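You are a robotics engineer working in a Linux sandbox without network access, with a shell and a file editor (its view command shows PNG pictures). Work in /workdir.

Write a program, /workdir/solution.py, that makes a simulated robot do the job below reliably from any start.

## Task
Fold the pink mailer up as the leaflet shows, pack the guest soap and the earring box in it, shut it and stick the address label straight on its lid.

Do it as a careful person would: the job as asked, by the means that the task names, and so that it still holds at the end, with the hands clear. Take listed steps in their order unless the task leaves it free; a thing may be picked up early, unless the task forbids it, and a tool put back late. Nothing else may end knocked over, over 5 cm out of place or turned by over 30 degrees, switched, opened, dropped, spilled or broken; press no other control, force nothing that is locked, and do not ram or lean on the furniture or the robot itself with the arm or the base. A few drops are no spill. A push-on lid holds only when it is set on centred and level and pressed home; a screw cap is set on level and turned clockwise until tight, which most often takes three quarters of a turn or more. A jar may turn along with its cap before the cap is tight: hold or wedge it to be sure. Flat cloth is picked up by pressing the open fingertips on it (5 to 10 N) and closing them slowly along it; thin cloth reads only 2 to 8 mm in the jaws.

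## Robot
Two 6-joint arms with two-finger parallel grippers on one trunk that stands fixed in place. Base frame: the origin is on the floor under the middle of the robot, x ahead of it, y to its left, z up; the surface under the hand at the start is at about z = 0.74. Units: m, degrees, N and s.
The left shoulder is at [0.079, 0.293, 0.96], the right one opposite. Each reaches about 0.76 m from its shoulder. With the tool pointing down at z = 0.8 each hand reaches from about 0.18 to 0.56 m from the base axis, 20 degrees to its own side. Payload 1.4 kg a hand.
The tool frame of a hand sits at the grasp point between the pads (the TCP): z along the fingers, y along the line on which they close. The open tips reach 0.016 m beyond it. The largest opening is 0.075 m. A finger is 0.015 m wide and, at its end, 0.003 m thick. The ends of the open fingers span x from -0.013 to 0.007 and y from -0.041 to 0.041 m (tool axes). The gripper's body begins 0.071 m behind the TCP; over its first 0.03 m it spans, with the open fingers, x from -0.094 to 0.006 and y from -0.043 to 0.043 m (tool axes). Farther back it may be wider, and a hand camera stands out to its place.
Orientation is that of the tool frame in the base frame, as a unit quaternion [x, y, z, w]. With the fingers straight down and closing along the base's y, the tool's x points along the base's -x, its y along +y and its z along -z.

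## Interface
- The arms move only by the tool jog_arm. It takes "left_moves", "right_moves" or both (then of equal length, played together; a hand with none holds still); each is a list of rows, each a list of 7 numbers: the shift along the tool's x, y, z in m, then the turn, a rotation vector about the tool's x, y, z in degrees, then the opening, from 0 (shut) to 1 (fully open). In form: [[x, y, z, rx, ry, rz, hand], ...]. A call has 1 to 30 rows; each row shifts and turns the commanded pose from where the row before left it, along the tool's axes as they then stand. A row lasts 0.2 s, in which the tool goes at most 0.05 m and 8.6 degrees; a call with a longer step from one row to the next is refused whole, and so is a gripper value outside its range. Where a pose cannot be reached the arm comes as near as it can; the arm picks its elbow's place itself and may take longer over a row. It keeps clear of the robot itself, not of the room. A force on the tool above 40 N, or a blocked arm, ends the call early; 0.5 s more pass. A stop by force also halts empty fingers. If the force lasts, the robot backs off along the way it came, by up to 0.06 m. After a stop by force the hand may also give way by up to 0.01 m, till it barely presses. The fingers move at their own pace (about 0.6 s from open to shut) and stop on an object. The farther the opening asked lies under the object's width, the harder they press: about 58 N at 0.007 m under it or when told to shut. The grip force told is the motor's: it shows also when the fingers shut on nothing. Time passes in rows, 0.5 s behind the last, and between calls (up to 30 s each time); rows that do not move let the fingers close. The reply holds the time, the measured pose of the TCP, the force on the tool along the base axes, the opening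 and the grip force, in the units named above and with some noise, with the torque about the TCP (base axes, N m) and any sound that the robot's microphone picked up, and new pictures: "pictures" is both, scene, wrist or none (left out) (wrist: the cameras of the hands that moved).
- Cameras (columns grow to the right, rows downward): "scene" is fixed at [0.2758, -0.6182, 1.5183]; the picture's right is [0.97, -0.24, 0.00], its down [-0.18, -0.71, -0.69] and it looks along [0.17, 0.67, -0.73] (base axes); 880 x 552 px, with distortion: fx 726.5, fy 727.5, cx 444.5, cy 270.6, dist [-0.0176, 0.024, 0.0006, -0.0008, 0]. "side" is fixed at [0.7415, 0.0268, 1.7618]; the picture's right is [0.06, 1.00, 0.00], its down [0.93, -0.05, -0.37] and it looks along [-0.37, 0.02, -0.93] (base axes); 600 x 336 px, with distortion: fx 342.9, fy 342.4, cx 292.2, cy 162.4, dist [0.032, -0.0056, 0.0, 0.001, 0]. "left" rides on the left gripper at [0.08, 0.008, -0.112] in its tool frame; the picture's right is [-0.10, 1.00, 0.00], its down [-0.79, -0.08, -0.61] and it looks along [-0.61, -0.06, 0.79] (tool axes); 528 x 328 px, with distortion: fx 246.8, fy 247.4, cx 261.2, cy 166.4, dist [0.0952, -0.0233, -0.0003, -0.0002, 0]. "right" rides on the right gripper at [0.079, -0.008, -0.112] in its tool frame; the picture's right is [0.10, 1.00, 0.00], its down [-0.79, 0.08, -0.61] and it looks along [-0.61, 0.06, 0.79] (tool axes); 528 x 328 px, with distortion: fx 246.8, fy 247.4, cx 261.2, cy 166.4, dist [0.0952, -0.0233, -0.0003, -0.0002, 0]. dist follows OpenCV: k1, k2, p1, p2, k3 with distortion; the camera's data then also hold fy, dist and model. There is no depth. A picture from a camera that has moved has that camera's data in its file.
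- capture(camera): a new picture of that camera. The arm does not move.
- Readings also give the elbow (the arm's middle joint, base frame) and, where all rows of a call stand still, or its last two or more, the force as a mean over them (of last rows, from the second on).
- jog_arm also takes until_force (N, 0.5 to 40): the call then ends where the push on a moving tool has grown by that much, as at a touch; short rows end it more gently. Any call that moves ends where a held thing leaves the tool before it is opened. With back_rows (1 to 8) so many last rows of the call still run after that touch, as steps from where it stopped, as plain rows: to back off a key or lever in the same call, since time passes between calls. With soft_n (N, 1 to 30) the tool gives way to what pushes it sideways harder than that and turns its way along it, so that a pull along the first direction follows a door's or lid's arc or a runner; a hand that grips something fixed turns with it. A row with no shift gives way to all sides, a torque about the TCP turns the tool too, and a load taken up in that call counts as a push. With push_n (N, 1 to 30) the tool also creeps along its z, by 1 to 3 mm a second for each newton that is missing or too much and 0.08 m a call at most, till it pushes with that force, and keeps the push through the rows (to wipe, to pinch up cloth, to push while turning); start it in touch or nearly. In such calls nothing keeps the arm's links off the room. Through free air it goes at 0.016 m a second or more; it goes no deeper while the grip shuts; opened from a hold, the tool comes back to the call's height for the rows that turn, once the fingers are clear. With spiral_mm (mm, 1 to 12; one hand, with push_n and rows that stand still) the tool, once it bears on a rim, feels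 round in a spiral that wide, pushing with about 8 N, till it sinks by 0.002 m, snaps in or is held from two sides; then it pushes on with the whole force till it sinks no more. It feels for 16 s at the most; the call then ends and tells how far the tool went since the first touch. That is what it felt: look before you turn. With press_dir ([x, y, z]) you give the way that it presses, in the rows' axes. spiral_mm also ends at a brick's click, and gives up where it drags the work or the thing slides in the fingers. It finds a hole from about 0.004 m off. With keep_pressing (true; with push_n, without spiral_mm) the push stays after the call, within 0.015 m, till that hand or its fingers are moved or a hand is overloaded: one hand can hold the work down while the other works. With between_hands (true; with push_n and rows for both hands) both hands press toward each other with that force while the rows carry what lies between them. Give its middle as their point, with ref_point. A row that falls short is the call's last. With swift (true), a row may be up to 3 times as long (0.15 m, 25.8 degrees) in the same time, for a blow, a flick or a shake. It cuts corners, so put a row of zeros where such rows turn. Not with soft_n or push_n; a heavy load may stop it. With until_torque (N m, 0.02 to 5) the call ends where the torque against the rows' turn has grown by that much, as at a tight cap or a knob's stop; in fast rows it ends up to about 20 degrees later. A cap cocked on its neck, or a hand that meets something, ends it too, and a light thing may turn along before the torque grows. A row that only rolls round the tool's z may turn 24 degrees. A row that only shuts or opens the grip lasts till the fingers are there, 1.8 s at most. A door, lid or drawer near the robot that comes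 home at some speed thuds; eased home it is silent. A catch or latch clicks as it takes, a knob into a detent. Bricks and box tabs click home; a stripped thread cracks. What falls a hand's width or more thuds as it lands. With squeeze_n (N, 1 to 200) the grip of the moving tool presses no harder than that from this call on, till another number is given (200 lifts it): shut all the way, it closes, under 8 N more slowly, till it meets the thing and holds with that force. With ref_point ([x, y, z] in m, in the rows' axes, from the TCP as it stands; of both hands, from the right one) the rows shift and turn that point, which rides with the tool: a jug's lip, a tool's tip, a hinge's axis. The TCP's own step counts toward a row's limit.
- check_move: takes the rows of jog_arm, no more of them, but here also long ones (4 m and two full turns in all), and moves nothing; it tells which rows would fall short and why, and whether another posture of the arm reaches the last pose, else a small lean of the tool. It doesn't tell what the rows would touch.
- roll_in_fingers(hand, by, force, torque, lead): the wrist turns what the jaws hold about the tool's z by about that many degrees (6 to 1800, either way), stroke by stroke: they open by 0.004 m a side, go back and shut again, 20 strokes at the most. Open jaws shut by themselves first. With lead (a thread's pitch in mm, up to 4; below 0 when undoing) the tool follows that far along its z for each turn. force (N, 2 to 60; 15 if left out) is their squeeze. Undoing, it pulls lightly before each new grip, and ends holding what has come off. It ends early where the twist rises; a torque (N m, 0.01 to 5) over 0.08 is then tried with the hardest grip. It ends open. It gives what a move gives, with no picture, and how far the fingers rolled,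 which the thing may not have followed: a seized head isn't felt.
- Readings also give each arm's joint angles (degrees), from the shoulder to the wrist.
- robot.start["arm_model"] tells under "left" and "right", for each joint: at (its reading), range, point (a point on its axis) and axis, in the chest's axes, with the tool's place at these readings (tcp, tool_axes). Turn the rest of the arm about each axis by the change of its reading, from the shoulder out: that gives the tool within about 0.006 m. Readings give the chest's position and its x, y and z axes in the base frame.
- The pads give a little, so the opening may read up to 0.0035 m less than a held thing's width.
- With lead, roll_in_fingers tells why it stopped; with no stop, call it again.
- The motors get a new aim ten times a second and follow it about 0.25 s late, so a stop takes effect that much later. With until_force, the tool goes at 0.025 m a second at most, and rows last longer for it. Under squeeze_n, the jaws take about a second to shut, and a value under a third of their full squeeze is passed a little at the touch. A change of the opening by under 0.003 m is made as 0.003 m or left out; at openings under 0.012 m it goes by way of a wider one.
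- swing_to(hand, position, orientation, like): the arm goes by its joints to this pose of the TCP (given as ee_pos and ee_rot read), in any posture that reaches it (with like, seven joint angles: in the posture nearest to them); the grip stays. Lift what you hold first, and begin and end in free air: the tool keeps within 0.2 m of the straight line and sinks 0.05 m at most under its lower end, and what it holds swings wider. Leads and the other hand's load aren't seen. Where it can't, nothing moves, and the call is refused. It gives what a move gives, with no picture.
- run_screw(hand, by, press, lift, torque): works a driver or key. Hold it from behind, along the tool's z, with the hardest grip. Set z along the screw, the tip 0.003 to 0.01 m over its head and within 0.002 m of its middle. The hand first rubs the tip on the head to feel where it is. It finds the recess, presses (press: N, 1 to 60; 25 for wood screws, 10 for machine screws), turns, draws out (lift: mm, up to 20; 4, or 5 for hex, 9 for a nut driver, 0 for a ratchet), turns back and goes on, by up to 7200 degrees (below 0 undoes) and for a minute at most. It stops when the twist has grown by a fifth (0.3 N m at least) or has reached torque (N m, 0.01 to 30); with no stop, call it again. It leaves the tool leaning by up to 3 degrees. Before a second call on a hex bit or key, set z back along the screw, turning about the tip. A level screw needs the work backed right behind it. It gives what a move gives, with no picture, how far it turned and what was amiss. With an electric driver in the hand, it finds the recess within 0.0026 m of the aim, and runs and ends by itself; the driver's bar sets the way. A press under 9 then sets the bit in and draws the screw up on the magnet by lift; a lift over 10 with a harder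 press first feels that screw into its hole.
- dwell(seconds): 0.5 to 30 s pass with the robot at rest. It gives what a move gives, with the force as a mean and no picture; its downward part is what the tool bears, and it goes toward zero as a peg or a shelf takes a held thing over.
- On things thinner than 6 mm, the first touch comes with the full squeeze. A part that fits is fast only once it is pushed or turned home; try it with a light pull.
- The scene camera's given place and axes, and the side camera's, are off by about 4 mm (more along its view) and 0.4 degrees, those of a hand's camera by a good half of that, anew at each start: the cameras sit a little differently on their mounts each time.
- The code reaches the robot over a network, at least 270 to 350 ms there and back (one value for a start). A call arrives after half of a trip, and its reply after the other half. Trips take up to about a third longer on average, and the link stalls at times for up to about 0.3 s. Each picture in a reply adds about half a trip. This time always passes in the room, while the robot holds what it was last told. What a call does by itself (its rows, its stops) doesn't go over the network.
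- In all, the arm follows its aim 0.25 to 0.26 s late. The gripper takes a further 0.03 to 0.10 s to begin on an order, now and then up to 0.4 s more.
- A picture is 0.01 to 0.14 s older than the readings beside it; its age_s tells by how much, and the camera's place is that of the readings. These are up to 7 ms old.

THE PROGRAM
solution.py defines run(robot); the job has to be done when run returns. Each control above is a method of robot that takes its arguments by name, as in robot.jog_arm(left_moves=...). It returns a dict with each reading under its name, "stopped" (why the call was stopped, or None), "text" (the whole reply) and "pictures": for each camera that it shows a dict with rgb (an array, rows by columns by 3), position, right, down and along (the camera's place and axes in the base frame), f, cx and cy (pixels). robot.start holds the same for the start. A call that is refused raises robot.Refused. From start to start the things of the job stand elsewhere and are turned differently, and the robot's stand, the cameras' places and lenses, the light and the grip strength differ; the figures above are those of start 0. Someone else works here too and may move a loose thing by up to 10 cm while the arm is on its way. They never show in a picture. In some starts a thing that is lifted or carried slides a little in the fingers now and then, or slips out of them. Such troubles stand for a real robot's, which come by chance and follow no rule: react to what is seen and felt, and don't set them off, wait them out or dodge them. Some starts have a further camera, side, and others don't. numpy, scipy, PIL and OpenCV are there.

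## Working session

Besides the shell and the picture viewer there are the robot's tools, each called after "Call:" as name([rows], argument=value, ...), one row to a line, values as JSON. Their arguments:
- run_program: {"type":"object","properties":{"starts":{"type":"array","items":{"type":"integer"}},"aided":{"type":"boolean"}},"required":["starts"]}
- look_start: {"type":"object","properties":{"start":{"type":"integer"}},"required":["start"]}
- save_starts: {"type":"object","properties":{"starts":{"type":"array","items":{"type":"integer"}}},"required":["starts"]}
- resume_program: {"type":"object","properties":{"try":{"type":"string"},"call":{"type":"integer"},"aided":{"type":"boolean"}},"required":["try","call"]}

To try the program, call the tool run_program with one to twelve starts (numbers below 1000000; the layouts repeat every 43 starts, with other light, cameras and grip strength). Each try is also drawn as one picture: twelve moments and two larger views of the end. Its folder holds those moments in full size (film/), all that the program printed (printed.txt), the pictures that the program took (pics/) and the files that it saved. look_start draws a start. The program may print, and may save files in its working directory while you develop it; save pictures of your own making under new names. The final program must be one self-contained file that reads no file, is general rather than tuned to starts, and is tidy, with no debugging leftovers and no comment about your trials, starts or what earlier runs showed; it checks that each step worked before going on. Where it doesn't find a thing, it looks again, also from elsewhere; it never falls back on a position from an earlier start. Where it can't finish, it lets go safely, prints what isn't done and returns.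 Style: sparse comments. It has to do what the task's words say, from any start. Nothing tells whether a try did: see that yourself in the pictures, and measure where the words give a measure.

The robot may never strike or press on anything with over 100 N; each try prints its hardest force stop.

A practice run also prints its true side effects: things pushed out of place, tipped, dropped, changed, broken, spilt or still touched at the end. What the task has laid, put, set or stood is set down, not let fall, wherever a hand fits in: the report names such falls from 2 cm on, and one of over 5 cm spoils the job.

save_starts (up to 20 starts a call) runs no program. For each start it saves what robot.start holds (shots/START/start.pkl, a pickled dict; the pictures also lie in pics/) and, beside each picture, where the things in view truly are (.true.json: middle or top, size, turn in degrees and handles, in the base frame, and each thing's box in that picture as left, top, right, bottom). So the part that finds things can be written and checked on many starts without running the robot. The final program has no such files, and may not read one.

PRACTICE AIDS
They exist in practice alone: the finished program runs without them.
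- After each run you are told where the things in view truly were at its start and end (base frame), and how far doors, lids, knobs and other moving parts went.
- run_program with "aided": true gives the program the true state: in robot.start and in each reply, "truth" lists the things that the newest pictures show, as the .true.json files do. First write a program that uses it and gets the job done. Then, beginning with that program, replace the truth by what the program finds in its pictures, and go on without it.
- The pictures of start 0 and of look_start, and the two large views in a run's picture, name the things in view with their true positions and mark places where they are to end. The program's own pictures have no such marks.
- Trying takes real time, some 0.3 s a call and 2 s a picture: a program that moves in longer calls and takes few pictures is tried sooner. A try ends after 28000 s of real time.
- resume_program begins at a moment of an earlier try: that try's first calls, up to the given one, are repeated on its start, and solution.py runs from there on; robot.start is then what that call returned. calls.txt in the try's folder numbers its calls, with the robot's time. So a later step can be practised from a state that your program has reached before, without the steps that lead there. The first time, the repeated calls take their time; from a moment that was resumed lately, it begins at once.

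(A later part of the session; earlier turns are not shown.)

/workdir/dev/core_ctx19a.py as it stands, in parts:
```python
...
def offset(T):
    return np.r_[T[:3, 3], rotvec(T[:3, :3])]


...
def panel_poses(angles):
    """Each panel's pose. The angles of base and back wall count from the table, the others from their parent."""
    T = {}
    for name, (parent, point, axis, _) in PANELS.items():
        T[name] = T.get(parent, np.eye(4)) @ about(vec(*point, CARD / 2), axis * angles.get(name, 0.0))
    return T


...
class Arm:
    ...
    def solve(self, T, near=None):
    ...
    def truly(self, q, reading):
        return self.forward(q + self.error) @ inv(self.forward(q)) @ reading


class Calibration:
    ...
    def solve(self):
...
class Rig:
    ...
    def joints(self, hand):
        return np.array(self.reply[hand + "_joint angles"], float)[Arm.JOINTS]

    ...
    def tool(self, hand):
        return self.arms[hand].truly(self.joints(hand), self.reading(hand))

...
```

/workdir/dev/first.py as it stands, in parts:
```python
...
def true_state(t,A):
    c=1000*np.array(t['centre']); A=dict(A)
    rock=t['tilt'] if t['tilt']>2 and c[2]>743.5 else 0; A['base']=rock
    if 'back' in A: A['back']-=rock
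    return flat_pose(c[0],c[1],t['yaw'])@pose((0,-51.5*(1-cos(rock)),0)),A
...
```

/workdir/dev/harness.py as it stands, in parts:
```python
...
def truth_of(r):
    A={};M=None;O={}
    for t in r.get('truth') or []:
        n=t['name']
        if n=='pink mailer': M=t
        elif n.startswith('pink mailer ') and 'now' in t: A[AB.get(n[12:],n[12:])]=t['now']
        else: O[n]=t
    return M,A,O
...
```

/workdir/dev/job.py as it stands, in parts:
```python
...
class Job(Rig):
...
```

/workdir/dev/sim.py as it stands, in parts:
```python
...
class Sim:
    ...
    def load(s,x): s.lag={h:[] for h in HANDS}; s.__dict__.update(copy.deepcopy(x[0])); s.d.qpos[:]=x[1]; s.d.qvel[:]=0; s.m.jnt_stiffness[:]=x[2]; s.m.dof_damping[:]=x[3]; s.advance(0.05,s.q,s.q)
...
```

```bash
cd /workdir; python3 dev/show.py 057_start171 "slide|fetch_box|haul" | cut -c1-200 | tail -22; python3 dev/show.py 057_start171 226-262 | cut -c1-200
```

```text
== 057_start171

10 30s slide:1006 l[-107 158 5] F[0 -1 16] w0 r[183 -3 3] F[0 -1 5] w0 M(3,9,0) 
12 36s slide:1022 l[-91 170 15] F[2 3 -2] w0 r[178 -22 16] F[0 2 -3] w0 M(-1,10,1) 
161 516s fetch_box:1179 l[-33 -51 49] F[0 -4 1] w3 M(-4,9,-0) soap(-36,6,12,-91,t0) box(27,0,12,-92,t0) B=90 F=90 LBE=90 LFE=90 LI=98 LT=82 LW=90 LWg=102 RBE=90 RFE=90 RI=97 RT=82 RW=90 RWg=103 T=62
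164 522s fetch_box:1181 l[-46 -51 91] F[0 -1 -3] w27 M(-5,11,0) soap(-36,7,12,-90,t0) box(27,2,12,-92,t0) 
186 592s fetch_box:1179 l[-33 -51 48] F[1 1 1] w3 M(-3,10,-0) soap(-35,6,12,-91,t0) box(29,-1,12,-92,t0) RI=85 RT=94 T=68
189 597s fetch_box:1181 l[-49 -52 88] F[1 0 -3] w27 M(-3,12,-1) soap(-35,7,12,-90,t0) box(28,2,12,-92,t0) 
227 777s slide:1006 l[-103 -3 52] F[-8 -2 8] w0 r[96 -1 50] F[9 -3 4] w0 M(-7,12,0) soap(-39,7,12,-89,t0) box(25,1,12,-91,t0) L=92 T=104
229 782s slide:1022 l[-116 -3 49] F[2 6 -1] w0 r[115 -2 46] F[-2 5 -1] w0 M(-2,12,1) soap(-35,7,12,-89,t0) box(29,1,12,-91,t0) 
== 057_start171

226 773s retreat:284 M(-4,11,0)  | seeF 0.71 0.3s [ 0 -1  0] RT:81/94 RI:99/85
## shut 773s [398.7  34.1] -96
227 777s slide:1006 l[-103 -3 52] F[-8 -2 8] w0 r[96 -1 50] F[9 -3 4] w0 M(-7,12,0) soap(-39,7,12,-89,t0) box(25,1,12,-91,t0) 
228 780s watch:234 l[-99 4 53] F[-10 -6 5] w0 r[99 4 50] F[7 -7 1] w0 M(-3,17,0) soap(-36,12,12,-89,t0) box(28,7,12,-91,t0) LBE=91 | see 0.68 0.0s [ 0 -1  0] RT:81/94 RI:99/85
229 782s slide:1022 l[-116 -3 49] F[2 6 -1] w0 r[115 -2 46] F[-2 5 -1] w0 M(-2,12,1) soap(-35,7,12,-89,t0) box(29,1,12,-91,t0) 
230 785s retreat:284 M(-2,12,1)  | seeF 0.85 0.0s [0 0 0] RT:81/94 RI:99/85
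231 790s take_label:1238 l[-335 -104 170] F[-1 4 0] w75 r[246 18 140] F[0 -7 -1] w0 M(-2,10,0) T=88 | find label 0.74 [4 3 0]
232 795s take_label:1246 r[200 -12 75] F[0 -2 4] w24 M(-2,11,0) box(29,1,12,-91,t0) 
233 797s take_label:1247 r[213 18 78] F[1 -2 5] w24 M(-1,25,8) soap(-35,15,12,-81,t0) box(29,20,12,-83,t0) 
234 799s take_label:1248 r[212 18 78] F[1 -3 6] w24 M(-1,25,8) 
235 801s take_label:1250 r[212 18 77] F[0 -2 3] w0 M(-1,25,8) label(244,24,78,-19,t0) 
236 803s take_label:1251 r[211 17 102] F[0 2 -4] w0 M(-1,25,8) label(244,21,91,-22,t22) 
237 805s take_label:1252 r[212 17 131] F[-2 1 -3] w0 M(-1,25,8) label(243,21,120,-23,t24) 
238 808s lay_label:1257 r[-13 -21 122] F[0 -1 2] w0 M(-1,25,8) label(15,-8,109,-3,t30) 
239 811s watch:234 l[-184 -71 199] F[1 1 2] w0 r[-13 -20 121] F[1 0 3] w0 M(-1,25,8) label(15,-8,108,-3,t30)  | see 0.79 0.0s [-4 -2  0] RT:81/94
240 814s lay_label:1260 r[-8 -20 90] F[1 -2 2] w0 M(3,12,0) label(21,-7,79,-2,t26) 
241 816s lay_label:1261 r[-9 -20 73] F[3 -2 3] w0 M(3,12,0) label(21,-4,70,-1,t8) 
242 819s lay_label:1264 l[-9 25 106] F[1 3 1] w0 M(3,12,0) 
243 821s lay_label:1265 l[-10 24 68] F[-5 -6 10] w0 M(3,12,0) label(20,-4,70,-0,t18) 
244 823s lay_label:1266 r[-11 -20 75] F[-2 2 -4] w10 M(3,12,0) label(21,-5,68,-0,t9) 
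245 826s lay_label:1267 r[-12 -52 73] F[-1 2 -4] w10 M(3,12,0) label(21,-6,62,-1,t0) 
246 827s lay_label:1268 l[-6 26 87] F[0 0 -2] w0 M(3,12,0) label(21,-6,62,-1,t3) 
247 830s lay_label:1269 l[-346 -67 171] F[-1 3 1] w75 M(3,12,0) 
248 832s lay_label:1270 r[-12 -64 106] F[-2 3 -4] w10 M(3,12,0) 
249 836s retreat:284 r[169 -98 194] F[0 1 -2] w0 M(3,12,0)  | seeF 0.73 0.1s [0 0 1] RT:81/94 RI:99/85
250 839s smooth_label:1273 r[309 -173 170] F[1 4 1] w75 M(-1,11,-0) 
251 846s smooth_label:1281 l[48 -3 69] F[-6 -5 10] w0 M(-1,11,-0) 
252 853s smooth_label:1281 l[20 -1 69] F[1 0 10] w0 M(-2,11,-0) 
253 856s smooth_label:1281 l[23 1 120] F[0 0 -2] w0 M(-2,11,-0) 
254 858s retreat:284 M(-2,11,-0)  | seeF 0.72 0.2s [ 1 -1  1] RT:81/94 RI:99/85 | find label 0.86 [3 0 1] | label fit [-0.9 -7.1 -0.4] true [-3.5 -7.3 -1.6] | find label 0.86 [3 0 1] | label fit [-0.9
## labelled 858s [472.4  -0.8] -81
wall 1238
```

```bash
cd /workdir; for n in 170 179; do grep -E "TROUBLE|##|Error" runs/057_start$n/log.txt | cut -c1-170; done; N=$(grep -n "hold_lid" runs/057_start170/log.txt | head -1); python3 dev/show.py 057_start170 "fold_tuck|hold_lid|chase|leave|T=" | sed -E 's/(soap|box)\([^)]*\)//g' | tail -32 | head -24 | cut -c1-200
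```

```text
## prepare 28s [458.  -51.9] -32 237.0 [720. -48.]
## arrange 57s [403.2   0.1] -85 [400.  10.]
## make_creases 274s [402.3   9.5] -91
## make_walls 394s [396.3   6.8] -94
TROUBLE the earring box is not in the fingers ['pack:916', 'lay_in:930', 'put:884', 'check_hold:881']
## fill 481s [411.6  11.1] -94
TROUBLE fold tuck failed: it did not take ['shut:1194', 'crease:1120', 'until:1117']
## FAILED shut
## prepare 26s [434.3  27.8] 139 237.0 [708.1  39.9]
## arrange 134s [374.9 142.8] -95 [370. 130.]
TROUBLE stopped in row 28 (left hand): the force on the tool passed its limit at 40 N (the readings are from after the ['fold_front_ear:467', 'run:247', 'play:834']
## make_creases 359s [369.3 134. ] -91
## make_walls 479s [403.3  11.9] -94
## fill 544s [411.8  10.9] -95
TROUBLE a pose lies beyond a joint's range ['fold_tuck:707', 'leave:684', 'to:66', 'joints_for:551']
TROUBLE fold tuck failed: a pose lies beyond a joint's range ['shut:1194', 'crease:1120', 'until:1117']
## FAILED shut
== 057_start170

66 250s crease_side:445 l[-80 20 153] F[-2 -6 -1] w75 M(-5,1,1,t23) B=23 F=79 LBE=91 LFE=91 LI=6 LT=7 LW=74 RBE=90 RFE=93 RW=3
67 252s crease_side:447 l[-172 23 155] F[-1 6 0] w75 M(-5,1,1,t23) LI=1 LT=1
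70 268s crease_side:445 r[79 22 148] F[4 -5 -2] w75 M(-5,-3,2,t23) LW=34 RI=6 RT=7 RW=72
71 270s crease_side:447 r[171 26 150] F[0 0 -2] w75 M(-5,-3,2,t22) RI=1 RT=1
88 325s roll_side:561 l[-82 24 62] F[-2 -1 2] w70 M(-4,-5,0) B=85 F=88 LI=13 LT=56 LW=90 RBE=87 RW=32
89 334s roll_side:564 l[-76 30 33] F[-1 -1 3] w35 M(-4,-5,1) LI=48 LT=96
92 340s shut_on_side:587 l[-89 24 27] F[3 6 7] w8 M(-3,-5,1) LI=112 LT=68
94 344s stroke_side:597 l[-88 24 24] F[-2 0 13] w9 M(-3,-5,1) !! heard: click LBE=89 LFE=89 LI=99 LT=82
101 361s roll_side:561 r[83 23 63] F[3 -1 6] w70 M(-2,-2,1) RBE=91 RI=13 RT=56 RW=90
102 366s roll_side:564 r[78 27 32] F[0 1 0] w35 M(-2,-2,1) RI=51 RT=98
105 372s shut_on_side:587 r[90 22 28] F[-2 3 10] w8 M(-2,-4,2) RFE=90 RI=111 RT=69
107 377s stroke_side:597 r[90 22 24] F[0 0 13] w9 M(-2,-4,2) !! heard: click RI=99 RT=81
152 492s watch:234 l[-63 54 109] F[-1 -6 1] w2 r[29 32 194] F[3 4 1] w0 M(-4,-5,-3)   B=90 L=2 LWg=5 RBE=89 T=24 | see 0.71 0.1s [ 1 -1  0]
153 495s fold_tuck:704 l[-64 53 108] F[-5 1 4] w2 r[23 46 167] F[2 3 10] w0 M(-7,-3,-1)   T=36
154 498s fold_tuck:706 l[-63 51 109] F[0 1 -1] w2 r[26 12 237] F[1 0 -3] w0 M(-0,-5,1)   L=-1 LWg=3 T=15
155 502s leave:685 l[-147 52 154] F[1 0 -3] w44 M(-1,-5,1)   LWg=1
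159 516s watch:234 l[-64 52 109] F[-1 -6 0] w2 r[26 31 196] F[1 3 2] w0 M(-6,-4,-1)   F=90 L=2 T=30 | see 0.75 0.1s [0 0 0]
160 519s fold_tuck:704 l[-63 51 109] F[0 -6 0] w2 r[21 45 169] F[0 4 9] w0 M(-6,-3,0)   T=37
161 522s fold_tuck:706 l[-62 50 110] F[0 -2 0] w2 r[26 10 236] F[0 0 -2] w0 M(-2,-6,1)   L=-1 T=17
162 526s leave:685 l[-146 51 156] F[2 -4 -1] w44 M(-2,-6,1)   
166 540s watch:234 l[-64 52 110] F[-3 -4 1] w2 r[26 30 197] F[3 0 0] w0 M(-6,-4,0)   L=1 T=33 | see 0.74 0.1s [ 1 -1 -1]
167 543s fold_tuck:704 l[-64 52 110] F[-1 -2 1] w2 r[20 45 169] F[1 3 10] w0 M(-6,-2,-1)   T=37
```

```bash
cd /workdir; cat > /tmp/tk.py <<'E'
import sys,pickle,glob; sys.path.insert(0,'/workdir/dev')
from first import *
for d in sys.argv[1:]:
    L=pickle.load(open(f'/workdir/runs/{d}/log.pkl','rb')); S=pickle.load(open(f'/workdir/runs/{d}/states.pkl','rb')); print('==',d); idx=[i for i,e in enumerate(L) if e['tag'].startswith('fold_tuck')]; idx=sorted(set(idx)|{i-1 for i in idx}|{i-2 for i in idx if L[i-1]['tag'].startswith('chase')})
    for i in idx[:9]:
        e=L[i]
        if not e.get('truth') or 'right_moves' not in e.get('kw',{}): continue
        t,A,O=truth_of(e); st=pickle.loads(S[e['n']]); j=Job.__new__(Job); j.__dict__.update(st); j.reply=e
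        M=st.get('bias',np.eye(4))@true_state(t,{})[0] if t else j.M; A=e['A']; T=inv(M)@j.tool('right'); f=at(T,TIP); P=panel_poses({'back':A['back'],'lid':A['lid'],'tuck':A['tuck']}); ft=at(inv(P['tuck']),f)
        print(e['n'],e['tag'][:14].ljust(14),f"L{A['lid']:.0f} T{A['tuck']:.0f} tip{f} r={ft[1]-212:.0f},{ft[2]:.0f} F{M[:3,:3].T@e['right_contact_force']} Fl{M[:3,:3].T@e['left_contact_force']} aim{at(inv(M)@j.arms['right'].truly(j.arms['right'].solve(j.aim['right'],j.joints('right')),j.aim['right']),TIP)}", 'dM',offset(inv(M)@e['M'])[[0,1,5]].round(), t and t['tilt'])
E
python3 /tmp/tk.py 057_start170 057_start179 057_start171 057_start172 057_start177 057_start178 057_start182
```

```text
== 057_start170
152 watch:234      L2 T24 tip[ 25.9  33.6 195.3] r=36,-0 F[3.  4.2 0.9] Fl[-0.2 -6.3  0.8] aim[ 24.5   6.1 190. ] dM [-1. -0.  3.] 0
153 fold_tuck:704  L2 T36 tip[ 23.3  44.6 167.9] r=6,-1 F[ 1.7  3.5 10. ] Fl[-4.9  0.7  3.7] aim[ 34.3  19.1 146.5] dM [ 2. -3.  2.] 0
154 fold_tuck:706  L-1 T15 tip[ 21.2  12.1 238.3] r=84,20 F[ 0.7 -0.2 -2.8] Fl[-0.5  1.3 -0.8] aim[ 22.   12.  239.4] dM [-4. -0.  0.] 0
159 watch:234      L2 T30 tip[ 26.4  30.9 197.6] r=39,-3 F[1.1 3.5 2. ] Fl[-0.7 -6.3 -0.3] aim[ 27.    7.9 190. ] dM [ 1. -1.  1.] 0
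160 fold_tuck:704  L2 T37 tip[ 21.7  42.9 169.8] r=8,-1 F[-0.4  4.   8.9] Fl[-0.  -6.5 -0.1] aim[ 31.7  15.7 148.3] dM [ 1. -3.  1.] 0
161 fold_tuck:706  L-1 T17 tip[ 23.3  11.  237.2] r=84,18 F[ 0.  -0.2 -1.7] Fl[-0.2 -2.   0.1] aim[ 24.   10.  238.7] dM [-3.  1. -0.] 0
166 watch:234      L1 T33 tip[ 27.4  29.3 197.9] r=41,-3 F[2.7 0.3 0.3] Fl[-2.5 -3.6  1.2] aim[ 27.9   6.1 189.5] dM [ 2. -1.  1.] 0
167 fold_tuck:704  L2 T37 tip[ 20.1  42.7 170.2] r=9,-1 F[0.7 3.5 9.7] Fl[-1.1 -2.3  1. ] aim[ 31.9  15.1 147.9] dM [ 1. -3.  1.] 0
168 fold_tuck:706  L-1 T18 tip[ 22.6  10.2 238.1] r=85,16 F[-1.2  3.4 -0.6] Fl[-0.5 -1.8  0. ] aim[ 24.2   8.  238.3] dM [-2.  1.  0.] 0
== 057_start179
183 watch:234      L1 T25 tip[ 25.7  39.5 196.9] r=37,-3 F[4.9 1.5 2.3] Fl[-3.  -6.1  4.1] aim[ 26.8  10.1 189.7] dM [1. 2. 4.] 0
184 fold_tuck:704  L0 T35 tip[ 21.6  48.2 166.3] r=3,-1 F[0.3 3.7 8.7] Fl[-1.6 -8.   0.5] aim[ 34.8  19.5 145.8] dM [ 3. -4.  3.] 0
185 fold_tuck:706  L-2 T16 tip[ 20.7  17.3 237.6] r=82,19 F[ 0.7  0.2 -2.9] Fl[ 1.5 -4.6  0.5] aim[ 22.8  17.7 239. ] dM [-3.  2.  2.] 0
190 watch:234      L-0 T32 tip[ 26.6  36.8 197.8] r=39,-4 F[-0.2  3.7  3.8] Fl[ -0.1 -10.    2.2] aim[ 29.1  13.1 190.5] dM [ 3. -1.  2.] 0
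191 fold_tuck:704  L0 T36 tip[ 20.5  47.9 170.1] r=8,-2 F[ 0.7  3.1 10. ] Fl[-1.2 -6.5  3. ] aim[ 33.9  19.7 148.3] dM [ 4. -3.  2.] 0
192 fold_tuck:706  L-2 T17 tip[ 22.8  17.2 237.8] r=83,15 F[ 0.7  1.9 -2.5] Fl[ 0.6 -3.4  2. ] aim[ 24.3  16.4 239.1] dM [-2.  0.  1.] 0
197 watch:234      L-1 T32 tip[ 27.5  38.9 197.6] r=38,-4 F[1.5 2.1 2.7] Fl[-2.9  1.8  2.4] aim[ 29.7  16.7 191.9] dM [ 4. -1.  1.] 0
198 fold_tuck:704  L-0 T34 tip[ 19.3  49.8 169.5] r=7,-2 F[0.7 4.4 9.2] Fl[-0.5 -2.7  0.7] aim[ 31.7  22.5 149.2] dM [ 2. -2.  2.] 0
199 fold_tuck:706  L-2 T17 tip[ 23.4  24.2 240.1] r=83,10 F[ 0.3  0.9 -2.1] Fl[ 0.6 -0.4  0.4] aim[ 25.1  22.2 240.3] dM [-1.  0.  1.] 0
== 057_start171
141 watch:234      L2 T24 tip[ 27.1  34.7 195.5] r=36,-2 F[3.2 1.4 0.3] Fl[-1.2 -7.9  1. ] aim[ 27.1   5.1 187.3] dM [1. 0. 4.] 0
142 fold_tuck:704  L1 T119 tip[ 30.2  13.2 147.5] r=39,-4 F[-0.9  0.9  4.6] Fl[-0.4 -0.2  1.1] aim[ 32.7  16.9 144.1] dM [-0. -3.  1.] 0
143 fold_tuck:706  L0 T62 tip[ 25.    7.2 236.2] r=73,-44 F[-2.6  2.3 -1.3] Fl[-1.9  3.9  2.3] aim[ 25.9   7.7 237.1] dM [-0. -3.  1.] 0
== 057_start172
159 watch:234      L2 T27 tip[ 26.5  37.3 194.3] r=34,-3 F[2.7 1.9 1.2] Fl[  0.4 -12.2  -0.8] aim[ 25.    7.4 188.4] dM [-1.  2.  3.] 0
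160 fold_tuck:704  L-0 T118 tip[ 27.4  15.  149.8] r=39,-5 F[-0.2 -0.1  4.4] Fl[ 0.5 -1.8  0.8] aim[ 31.2  19.7 145.1] dM [-2. -1.  1.] 0
161 fold_tuck:706  L-1 T62 tip[ 22.9   8.3 236.7] r=75,-42 F[ 0.6  0.1 -3. ] Fl[ 1.1 -4.5  0.3] aim[ 24.8  10.5 238. ] dM [-2. -1. -0.] 0
== 057_start177
145 watch:234      L2 T26 tip[ 28.1  34.5 195.4] r=37,0 F[3.8 1.5 1.3] Fl[-1.5 -5.3  1.5] aim[ 26.2   5.5 189.6] dM [0. 0. 3.] 0
146 fold_tuck:704  L1 T115 tip[ 29.9  11.4 150.4] r=40,-5 F[ 0.4 -1.4  5.8] Fl[ 1.6 -3.6 -0.7] aim[ 31.7  16.2 146.2] dM [-1. -4. -0.] 0
147 fold_tuck:706  L0 T60 tip[ 25.    6.3 239.1] r=77,-44 F[-1.9  2.5  1.2] Fl[ 0.1 -2.2  0.1] aim[ 25.    7.  239.3] dM [-1. -4. -0.] 0
== 057_start178
130 watch:234      L2 T27 tip[ 25.6  32.8 197.5] r=39,-1 F[4.  2.2 2.1] Fl[-4.3 -0.1  3. ] aim[ 25.1   2.5 189.5] dM [-1. -3.  3.] 0
131 fold_tuck:704  L0 T115 tip[ 29.6   9.3 150. ] r=43,-6 F[-1.2 -0.7  4.1] Fl[-1.6  1.9  1.4] aim[ 32.4  14.7 146.1] dM [-1. -5. -0.] 1
132 fold_tuck:706  L-1 T61 tip[ 24.7   5.2 237.7] r=79,-40 F[-0.3 -0.1 -2. ] Fl[-3.   3.8  2.7] aim[ 25.6   6.6 239.1] dM [-1. -5. -0.] 0
== 057_start182
158 watch:234      L3 T26 tip[ 21.5  33.5 195.2] r=36,-3 F[2.4 4.  3.1] Fl[ -0.6 -10.1   0.6] aim[ 25.8   3.1 187.5] dM [-0. -1.  3.] 0
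159 fold_tuck:704  L2 T120 tip[ 27.2   9.6 146.2] r=41,-5 F[ 0.9 -1.1  4. ] Fl[ 1.9 -4.1  1.3] aim[ 31.5  15.5 144.4] dM [-1. -4.  2.] 0
160 fold_tuck:706  L1 T64 tip[ 22.5   3.9 234.1] r=72,-44 F[ 0.2  1.2 -2.9] Fl[-0.8  3.2  0.7] aim[ 25.    4.8 237.3] dM [-1. -4.  1.] 0
```

```bash
cd /workdir; grep -E "TROUBLE|##|Error" runs/057_start176/log.txt | cut -c1-200; python3 dev/show.py 057_start176 | sed -E 's/(soap|box)\([^)]*\)//g' | awk '/make_creases/{f=1} f' | head -40 | cut -c1-210
```

```text
## prepare 24s [472.   58.8] -104 287.0 [1008. -132.]
## arrange 59s [421.8  27.9] -94 [402.  10.]
## make_creases 280s [407.8  14.8] -91
TROUBLE row 20 (row 20: the arm would meet the robot's body; short by 0.008 m and 0.0 degrees) ['build_walls:637', 'astride_side:581', 'run:247', 'play:834']
TROUBLE row 18 (row 18: the arm would meet the robot's body; short by 0.007 m and 0.0 degrees) ['build_walls:637', 'astride_side:581', 'run:247', 'play:834']
TROUBLE build walls failed: row 18 (row 18: the arm would meet the robot's body; short by 0.007 m and 0.0 degrees) ['make_walls:1163', 'until:1117']
## FAILED make_walls
## make_creases 280s [407.8  14.8] -91
76 285s take_back_ear:479 l[-88 83 31] F[-2 -2 2] w2 M(2,2,0,t23) 
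77 292s watch:234 l[-91 44 42] F[2 3 0] w2 M(-1,-11,-1) B=48
78 294s watch:234 l[-91 39 43] F[0 0 4] w2 M(-1,-13,-1,t1) B=52 | see 0.71 0.1s [ 1  1 -1]
80 300s take_back_ear:479 r[88 56 48] F[3 -7 1] w2 M(0,-4,0,t1) 
81 303s raise_back:531 l[-90 33 92] F[1 3 -4] w36 M(0,-4,0,t1) 
82 309s watch:234 l[-179 -80 197] F[0 -1 -3] w0 r[88 24 38] F[0 -2 16] w2 M(0,-4,0) B=91 L=-3 | see 0.80 0.2s [ 1 -4  0]
83 311s watch:234 r[89 26 37] F[2 -2 13] w2 M(0,-1,-0)  | see 0.66 0.0s [ 1 -5  0]
85 315s trim_front:546 l[-36 -51 50] F[-2 -4 1] w0 M(0,-0,-1) F=89
86 318s watch:234 l[-74 -81 103] F[2 2 -2] w0 M(0,-0,-1)  | see 0.80 0.0s [ 1 -3 -1]
88 320s watch:234 r[90 29 39] F[3 -2 12] w2 M(1,-2,1) B=89 | see 0.78 0.0s [ 2 -2 -1] L:-7/-3
90 323s watch:234 r[89 32 40] F[2 -2 12] w2 M(0,-2,1) B=85 | see 0.74 0.1s [ 3 -3 -1]
92 325s watch:234 r[88 30 39] F[0 0 15] w2 M(-1,-2,1) B=87 | see 0.77 0.1s [ 2 -3 -2]
94 331s roll_side:557 l[-193 17 58] F[-1 0 3] w0 M(-1,-2,1) 
95 335s roll_side:561 l[-82 20 62] F[-2 -2 5] w70 M(-1,-2,1) LI=13 LT=58 LW=90
96 339s roll_side:564 l[-79 27 33] F[-2 -1 4] w34 M(0,-1,1) LI=45 LT=99
97 342s watch:234 l[-85 26 31] F[-1 0 2] w23 M(0,-1,2) LI=60 | see 0.73 0.1s [ 2 -2 -3] LI:94/60 LT:84/99
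99 345s shut_on_side:587 l[-89 22 28] F[-4 -2 12] w16 M(-1,-2,1) LFE=91 LI=90 LT=78
100 347s stroke_side:593 l[-88 24 31] F[-2 -1 2] w16 M(-1,-2,1) LI=92
101 350s stroke_side:597 l[-91 23 26] F[-2 -3 16] w16 M(-1,-2,1) LT=76
102 352s stroke_side:597 l[-90 23 21] F[-2 -3 18] w17 M(-1,-2,1) LI=95
103 354s stroke_side:599 l[-93 25 22] F[1 -2 9] w8 M(0,-2,1,t1) LI=111 LT=69
104 356s first_side:627 r[89 33 40] F[1 -2 13] w2 M(0,-2,1,t1) 
105 359s relock_side:612 l[-86 19 24] F[1 4 1] w21 M(1,-3,2) LBE=89 LFE=89 LI=94 LT=73
106 362s shut_on_side:587 l[-90 16 23] F[1 3 1] w9 M(2,-3,2) LI=112 LT=68
107 364s stroke_side:593 l[-91 19 25] F[2 2 -5] w9 M(2,-3,2) 
108 366s stroke_side:597 l[-92 17 21] F[0 -3 19] w9 M(2,-3,2) 
109 368s stroke_side:597 l[-94 15 16] F[-1 -6 26] w9 M(2,-3,2) LI=110 LT=70
110 370s stroke_side:599 l[-93 17 21] F[1 -6 13] w9 M(2,-3,2) 
111 374s let_go:617 r[88 19 113] F[-1 0 -2] w30 M(2,-3,2) B=81 | see 0.90 0.1s [-4 -1 -1] LI:94/109 LT:84/71
114 379s roll_side:557 r[195 18 50] F[1 -3 4] w0 M(5,-4,0) F=87
115 383s roll_side:561 r[80 21 61] F[2 -1 4] w70 M(5,-4,0) RFE=90 RI=13 RT=59 RW=90
116 387s roll_side:564 r[78 28 31] F[1 1 3] w35 M(4,-4,-1) RI=71 RT=76
117 390s watch:234 r[84 24 26] F[2 0 1] w23 M(4,-4,-1) RI=90 RT=74
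118 390s look:915 M(4,-4,-1) RI=88 RT=72 | see 0.83 0.1s [-2 -2 -1] LI:94/109 RT:84/72 LT:84/71
119 394s shut_on_side:587 r[89 20 23] F[0 1 5] w8 M(3,-4,0) RI=112 RT=68
120 396s stroke_side:593 r[89 21 25] F[-2 2 0] w9 M(3,-4,0) 
121 398s stroke_side:597 r[90 20 21] F[1 -1 16] w9 M(3,-4,0) 
122 400s stroke_side:597 r[90 19 14] F[2 1 13] w9 M(3,-4,0) RI=110 RT=70
123 403s stroke_side:599 r[89 20 15] F[2 -2 7] w8 M(3,-4,0) 
```

```bash
cd /workdir; python3 dev/show.py 057_start179 | grep -B5 -A5 STOP | cut -c1-230; python3 dev/show.py 057_start170 | grep -B7 -A12 "not in the fingers" | cut -c1-230
```

```text
83 276s watch:234 l[-200 -46 167] F[1 -3 -1] w0 r[53 -32 5] F[5 0 26] w0 M(-6,-5,-1) B=17 | see 0.92 0.0s [ 1 -5  0]
84 283s fold_front_ear:467 l[-58 -48 30] F[-3 0 0] w7 M(-3,7,1) F=90 LFE=172
85 286s fold_front_ear:471 l[-114 -42 84] F[1 0 -2] w45 M(-3,7,1) F=84 LFE=92
86 290s retreat:284 M(-3,6,-0,t18)  | seeF 0.91 0.3s [ 0 -2  0]
87 294s watch:234 l[-47 16 5] F[0 0 18] w0 r[202 -14 165] F[-3 3 0] w0 M(-2,3,1) LFE=90 | see 0.83 0.0s [ 2 -4  0]
88 302s fold_front_ear:467 r[56 -48 30] F[0 0 0] w7 M(-4,7,1) STOP row 28 L at 40 F=88 RFE=172
TROUBLE stopped in row 28 (left hand): the force on the tool passed its limit at 40 N (the readings 
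89 303s retreat:281 r[56 -48 30] F[2 -1 1] w29 M(-4,6,1) F=84 RFE=151
90 306s retreat:284 M(10,-8,5,t15) F=75 RFE=90
91 308s settle:842 l[-196 -48 168] F[-1 0 0] w0 r[202 -16 164] F[-2 2 0] w0 M(10,-8,5,t15) 
92 309s settle:842 l[-196 -47 168] F[1 0 0] w0 r[201 -16 166] F[1 -1 -2] w0 M(10,-8,5,t15)  | seeF 0.83 0.6s [ 1 -2  1]
136 454s take:870 l[-265 -71 9] F[0 0 2] w75 M(-5,-2,1) 
137 458s take:872 l[-264 -72 8] F[-1 0 0] w49 M(-5,-2,1) box(-269,-72,8,-66,t0) 
138 460s take:873 l[-265 -70 38] F[1 1 -3] w49 M(-5,-2,1) box(-269,-70,38,-66,t0) 
139 463s lay_in:925 l[-195 14 83] F[-1 -1 -4] w49 M(-5,-2,1) box(-195,10,81,-3,t1)  | see 0.75 0.0s [1 0 0]
141 467s lay_in:928 l[33 16 79] F[-4 -4 -1] w49 M(-6,-5,1,t1) soap(-37,-1,12,91,t1) box(35,11,73,-3,t1) 
142 469s put:884 l[29 17 30] F[-1 -2 -1] w32 M(-4,-0,2) soap(-35,5,11,91,t0) box(28,13,11,-0,t0) STOP row 6 (left hand): the held thing left the tool; the commanded p 
143 471s put:884 l[30 17 26] F[-2 -7 23] w11 M(-4,-0,2) box(28,15,11,-0,t0) 
TROUBLE the earring box is not in the fingers ['pack:916', 'lay_in:930', 'put:884', 'check_hold:881'
144 473s retreat:281 l[40 24 27] F[0 -4 18] w33 M(-8,4,2) soap(-38,8,11,91,t0) box(25,19,11,-0,t0) 
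145 478s retreat:284 M(-9,2,1) soap(-40,7,11,91,t0) box(23,18,11,-0,t0) 
146 480s settle:842 l[-176 -88 198] F[1 3 1] w0 r[187 -57 197] F[0 2 0] w0 M(-9,2,1) 
147 481s settle:842 l[-176 -88 198] F[0 3 1] w0 r[186 -57 197] F[0 0 -1] w0 M(-9,2,1)  | seeF 0.79 0.1s [-1 -2  1] | find box 0.74 [-16  -7   0] | inside HELPED (np.float64(12.65760737702876), np.float64(4.978451113447534)) (np.fl
## fill 481s [411.6  11.1] -94
150 486s watch:234 l[-63 52 109] F[-1 0 -1] w2 M(-4,-3,1) soap(-35,1,11,91,t0) L=0 | see 0.75 0.0s [2 0 0]
152 492s watch:234 l[-63 54 109] F[-1 -6 1] w2 r[29 32 194] F[3 4 1] w0 M(-4,-5,-3) soap(-34,1,11,88,t0) box(30,7,11,-3,t0) L=2 LWg=5 T=24 | see 0.71 0.1s [ 1 -1  0]
153 495s fold_tuck:704 l[-64 53 108] F[-5 1 4] w2 r[23 46 167] F[2 3 10] w0 M(-7,-3,-1) soap(-37,3,11,89,t0) box(26,12,11,-2,t0) B=91 T=36
154 498s fold_tuck:706 l[-63 51 109] F[0 1 -1] w2 r[26 12 237] F[1 0 -3] w0 M(-0,-5,1) soap(-32,-1,12,90,t0) box(32,7,12,-2,t0) L=-1 LWg=3 T=15
155 502s leave:685 l[-147 52 154] F[1 0 -3] w44 M(-1,-5,1) soap(-32,-1,11,90,t0) box(32,8,11,-2,t0) LWg=1
156 505s retreat:284 M(-1,-5,1)  | seeF 0.75 0.6s [ 2 -3  0]
157 510s watch:234 l[-64 51 109] F[1 -2 0] w2 M(-6,-3,1) soap(-37,1,11,91,t0) box(26,10,11,-1,t0)  | see 0.72 0.0s [ 4 -1  0]
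```

```bash
cd /workdir; python3 dev/show.py 057_start176 124-175 | sed -E 's/(soap|box)\([^)]*\)//g' | cut -c1-170; cat /tmp/lat2.py | head -30
```

```text
== 057_start176

124 406s relock_side:612 r[84 20 24] F[-1 1 -3] w21 M(3,-4,0) RI=102 RT=64
125 409s shut_on_side:587 r[89 18 22] F[-3 6 4] w8 M(3,-4,0) RI=112 RT=68
126 411s stroke_side:593 r[88 19 24] F[4 -1 0] w9 M(3,-4,-1) LT=72
127 413s stroke_side:597 r[90 18 20] F[1 -3 14] w9 M(3,-4,-1) 
128 415s stroke_side:597 r[90 17 12] F[2 -2 13] w9 M(3,-4,-1) RI=110 RT=70
129 417s stroke_side:599 r[89 18 13] F[1 1 13] w8 M(3,-4,-1) 
130 420s relock_side:612 l[-88 16 23] F[-1 1 -4] w21 M(2,-4,0) LT=70
131 423s shut_on_side:587 l[-90 14 21] F[0 2 2] w8 M(2,-4,0) 
132 425s stroke_side:593 l[-90 16 23] F[0 0 1] w9 M(2,-5,0) 
133 428s stroke_side:597 l[-91 14 20] F[-1 -4 15] w9 M(2,-5,0) LI=106 LT=74
134 430s stroke_side:597 l[-92 14 12] F[-1 -1 13] w9 M(2,-5,0) LI=104 LT=76
135 432s stroke_side:599 l[-92 14 13] F[5 6 11] w8 M(2,-5,0) 
136 436s relock_side:612 r[84 19 34] F[0 1 -3] w20 M(2,-5,0) RI=102 RT=62
137 439s shut_on_side:587 r[89 18 34] F[-2 2 1] w9 M(2,-6,-1) RI=113 RT=67
138 441s stroke_side:593 r[89 19 34] F[-2 2 1] w9 M(2,-6,-1) 
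139 444s stroke_side:597 r[89 18 29] F[1 0 16] w12 M(1,-4,0) RI=108 RT=72
140 446s stroke_side:597 r[90 17 23] F[1 -1 19] w12 M(1,-4,0) 
141 448s stroke_side:599 r[88 20 26] F[1 -1 8] w8 M(1,-4,0) RI=116 RT=64
142 451s relock_side:612 l[-88 16 35] F[-1 2 -3] w21 M(1,-4,0) LI=102
143 455s shut_on_side:587 l[-92 16 35] F[2 3 0] w9 M(1,-4,0) LT=78
144 457s stroke_side:593 l[-92 17 36] F[3 4 0] w9 M(1,-4,0) 
145 459s stroke_side:597 l[-93 14 30] F[-1 -1 16] w12 M(1,-4,0) 
146 462s stroke_side:597 l[-94 15 24] F[-2 -2 19] w12 M(1,-4,0) 
147 464s stroke_side:599 l[-94 17 25] F[5 2 7] w9 M(1,-4,0) !! heard: click 
148 466s relock_side:612 r[82 20 26] F[2 -2 2] w21 M(1,-4,0) RI=103 RT=62
149 470s shut_on_side:587 r[88 17 23] F[-2 1 6] w8 M(-0,-5,0) RI=114 RT=66
150 472s stroke_side:593 r[88 20 25] F[-1 0 0] w9 M(-0,-5,0) 
151 475s stroke_side:597 r[88 18 20] F[2 -2 13] w9 M(-0,-5,0) 
152 477s stroke_side:597 r[89 17 13] F[-1 0 14] w9 M(-0,-5,0) RI=112 RT=68
153 479s stroke_side:599 r[86 17 14] F[0 2 9] w8 M(-0,-5,0)  | see 0.94 0.1s [-2 -4 -1] LI:94/102 RI:94/111 RT:84/69
156 483s let_go:617 l[-95 -3 96] F[0 0 -3] w24 M(2,-2,1) 
157 491s let_go:617 r[88 0 86] F[1 0 -3] w50 M(27,-20,-0,t17) RI=88 RT=48 RW=85
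158 497s retreat:284 M(119,-53,27) B=87 L=-1 RBE=87 RI=69 RT=41 RW=50 | seeF 0.81 4.1s [-1 -4 -1] L:5/-1 RI:95/69 RT:91/41 RW:97/50HELPED B:82/87
161 507s astride_side:581 l[-93 0 96] F[0 1 2] w61 M(-1,-2,0) !! left hand out of reach: row 20 (row 20: the arm would meet the robot's body; short by 0.008 m and 0 degre
TROUBLE row 20 (row 20: the arm would meet the robot's body; short by 0.008 m and 0.0 degrees) ['bui
162 513s retreat:284 r[137 -138 195] F[0 2 1] w0 M(-1,-2,0) 
163 515s settle:842 l[-193 9 197] F[-3 -3 -2] w0 r[137 -138 195] F[1 2 1] w0 M(-1,-2,0) 
164 516s settle:842 l[-194 8 197] F[-3 -3 -3] w0 r[137 -138 196] F[1 1 1] w0 M(-1,-2,0)  | seeF 0.87 1.3s [-2 -4 -1] LT:87/78 RI:91/69 LI:93/101 RT:28/41
167 523s astride_side:581 l[-92 4 95] F[0 1 2] w62 M(1,-2,1) !! left hand out of reach: row 18 (row 18: the arm would meet the robot's body; short by 0.007 m and 0 degree
TROUBLE row 18 (row 18: the arm would meet the robot's body; short by 0.007 m and 0.0 degrees) ['bui
168 528s retreat:284 r[138 -138 196] F[1 2 0] w0 M(1,-2,1) 
169 530s settle:842 l[-193 8 197] F[-2 -2 -1] w0 r[138 -138 196] F[1 1 0] w0 M(1,-2,1) 
170 531s settle:842 l[-194 7 198] F[-1 -2 -2] w0 r[138 -138 196] F[1 0 0] w0 M(1,-2,1)  | seeF 0.88 1.3s [-3 -3 -1] LT:89/78 LI:91/101
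TROUBLE build walls failed: row 18 (row 18: the arm would meet the robot's body; short by 0.007 m an
## FAILED make_walls
173 535s retreat:284 r[138 -138 196] F[1 -1 -2] w0 M(1,-3,1)  | seeF 0.88 0.3s [-3 -3 -1] LT:89/78 LI:91/101
wall 882
import sys,glob,re
for d in sorted(glob.glob('/workdir/runs/05[456]_*')):
    cur={}; out=[]; mx={'L':0,'R':0}
    for l in open(d+'/log.txt'):
        cur.update({k:int(v) for k,v in re.findall(r' ([A-Za-z]{1,3})=(-?\d+)',l)})
        m=re.match(r'(\d+) \d+s (\w+):(\d+) ([lr])\[([^\]]*)\] F\[([^\]]*)\] w([\d.]+)',l)
        for s in 'LR': mx[s]=max(mx[s],cur.get(s+'T',0))
        if m and m[2] in('shut_on_side','stroke_side','lock_side','pinch_side'):
            s=m[4].upper(); p=[round(float(x)) for x in m[5].split()]
            out.append((s,f"{m[2][:2]}{m[3][-1]} x{abs(p[0])}z{p[2]} w{float(m[7]):.0f} T{cur.get(s+'T')}"+('!' if 'click' in l else ''),f"{s} F{cur.get('F')} B{cur.get('B')} mx{mx[s]} W{cur.get(s+'W')} e{cur.get(s+'FE')}/{cur.get(s+'BE')}"))
    last=None; line=''
    print('==',d[-12:])
    k=0;n=0
    for s,a,h in out:
        if s!=last:
            n+=1
            if n>3: break
            if line: print(line)
            line=h+': '; last=s; k=0
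        k+=1
        if k<=5: line+=a+' | '
        elif '!' in a: line+=f'..{k}: '+a
    if line: print(line)
```

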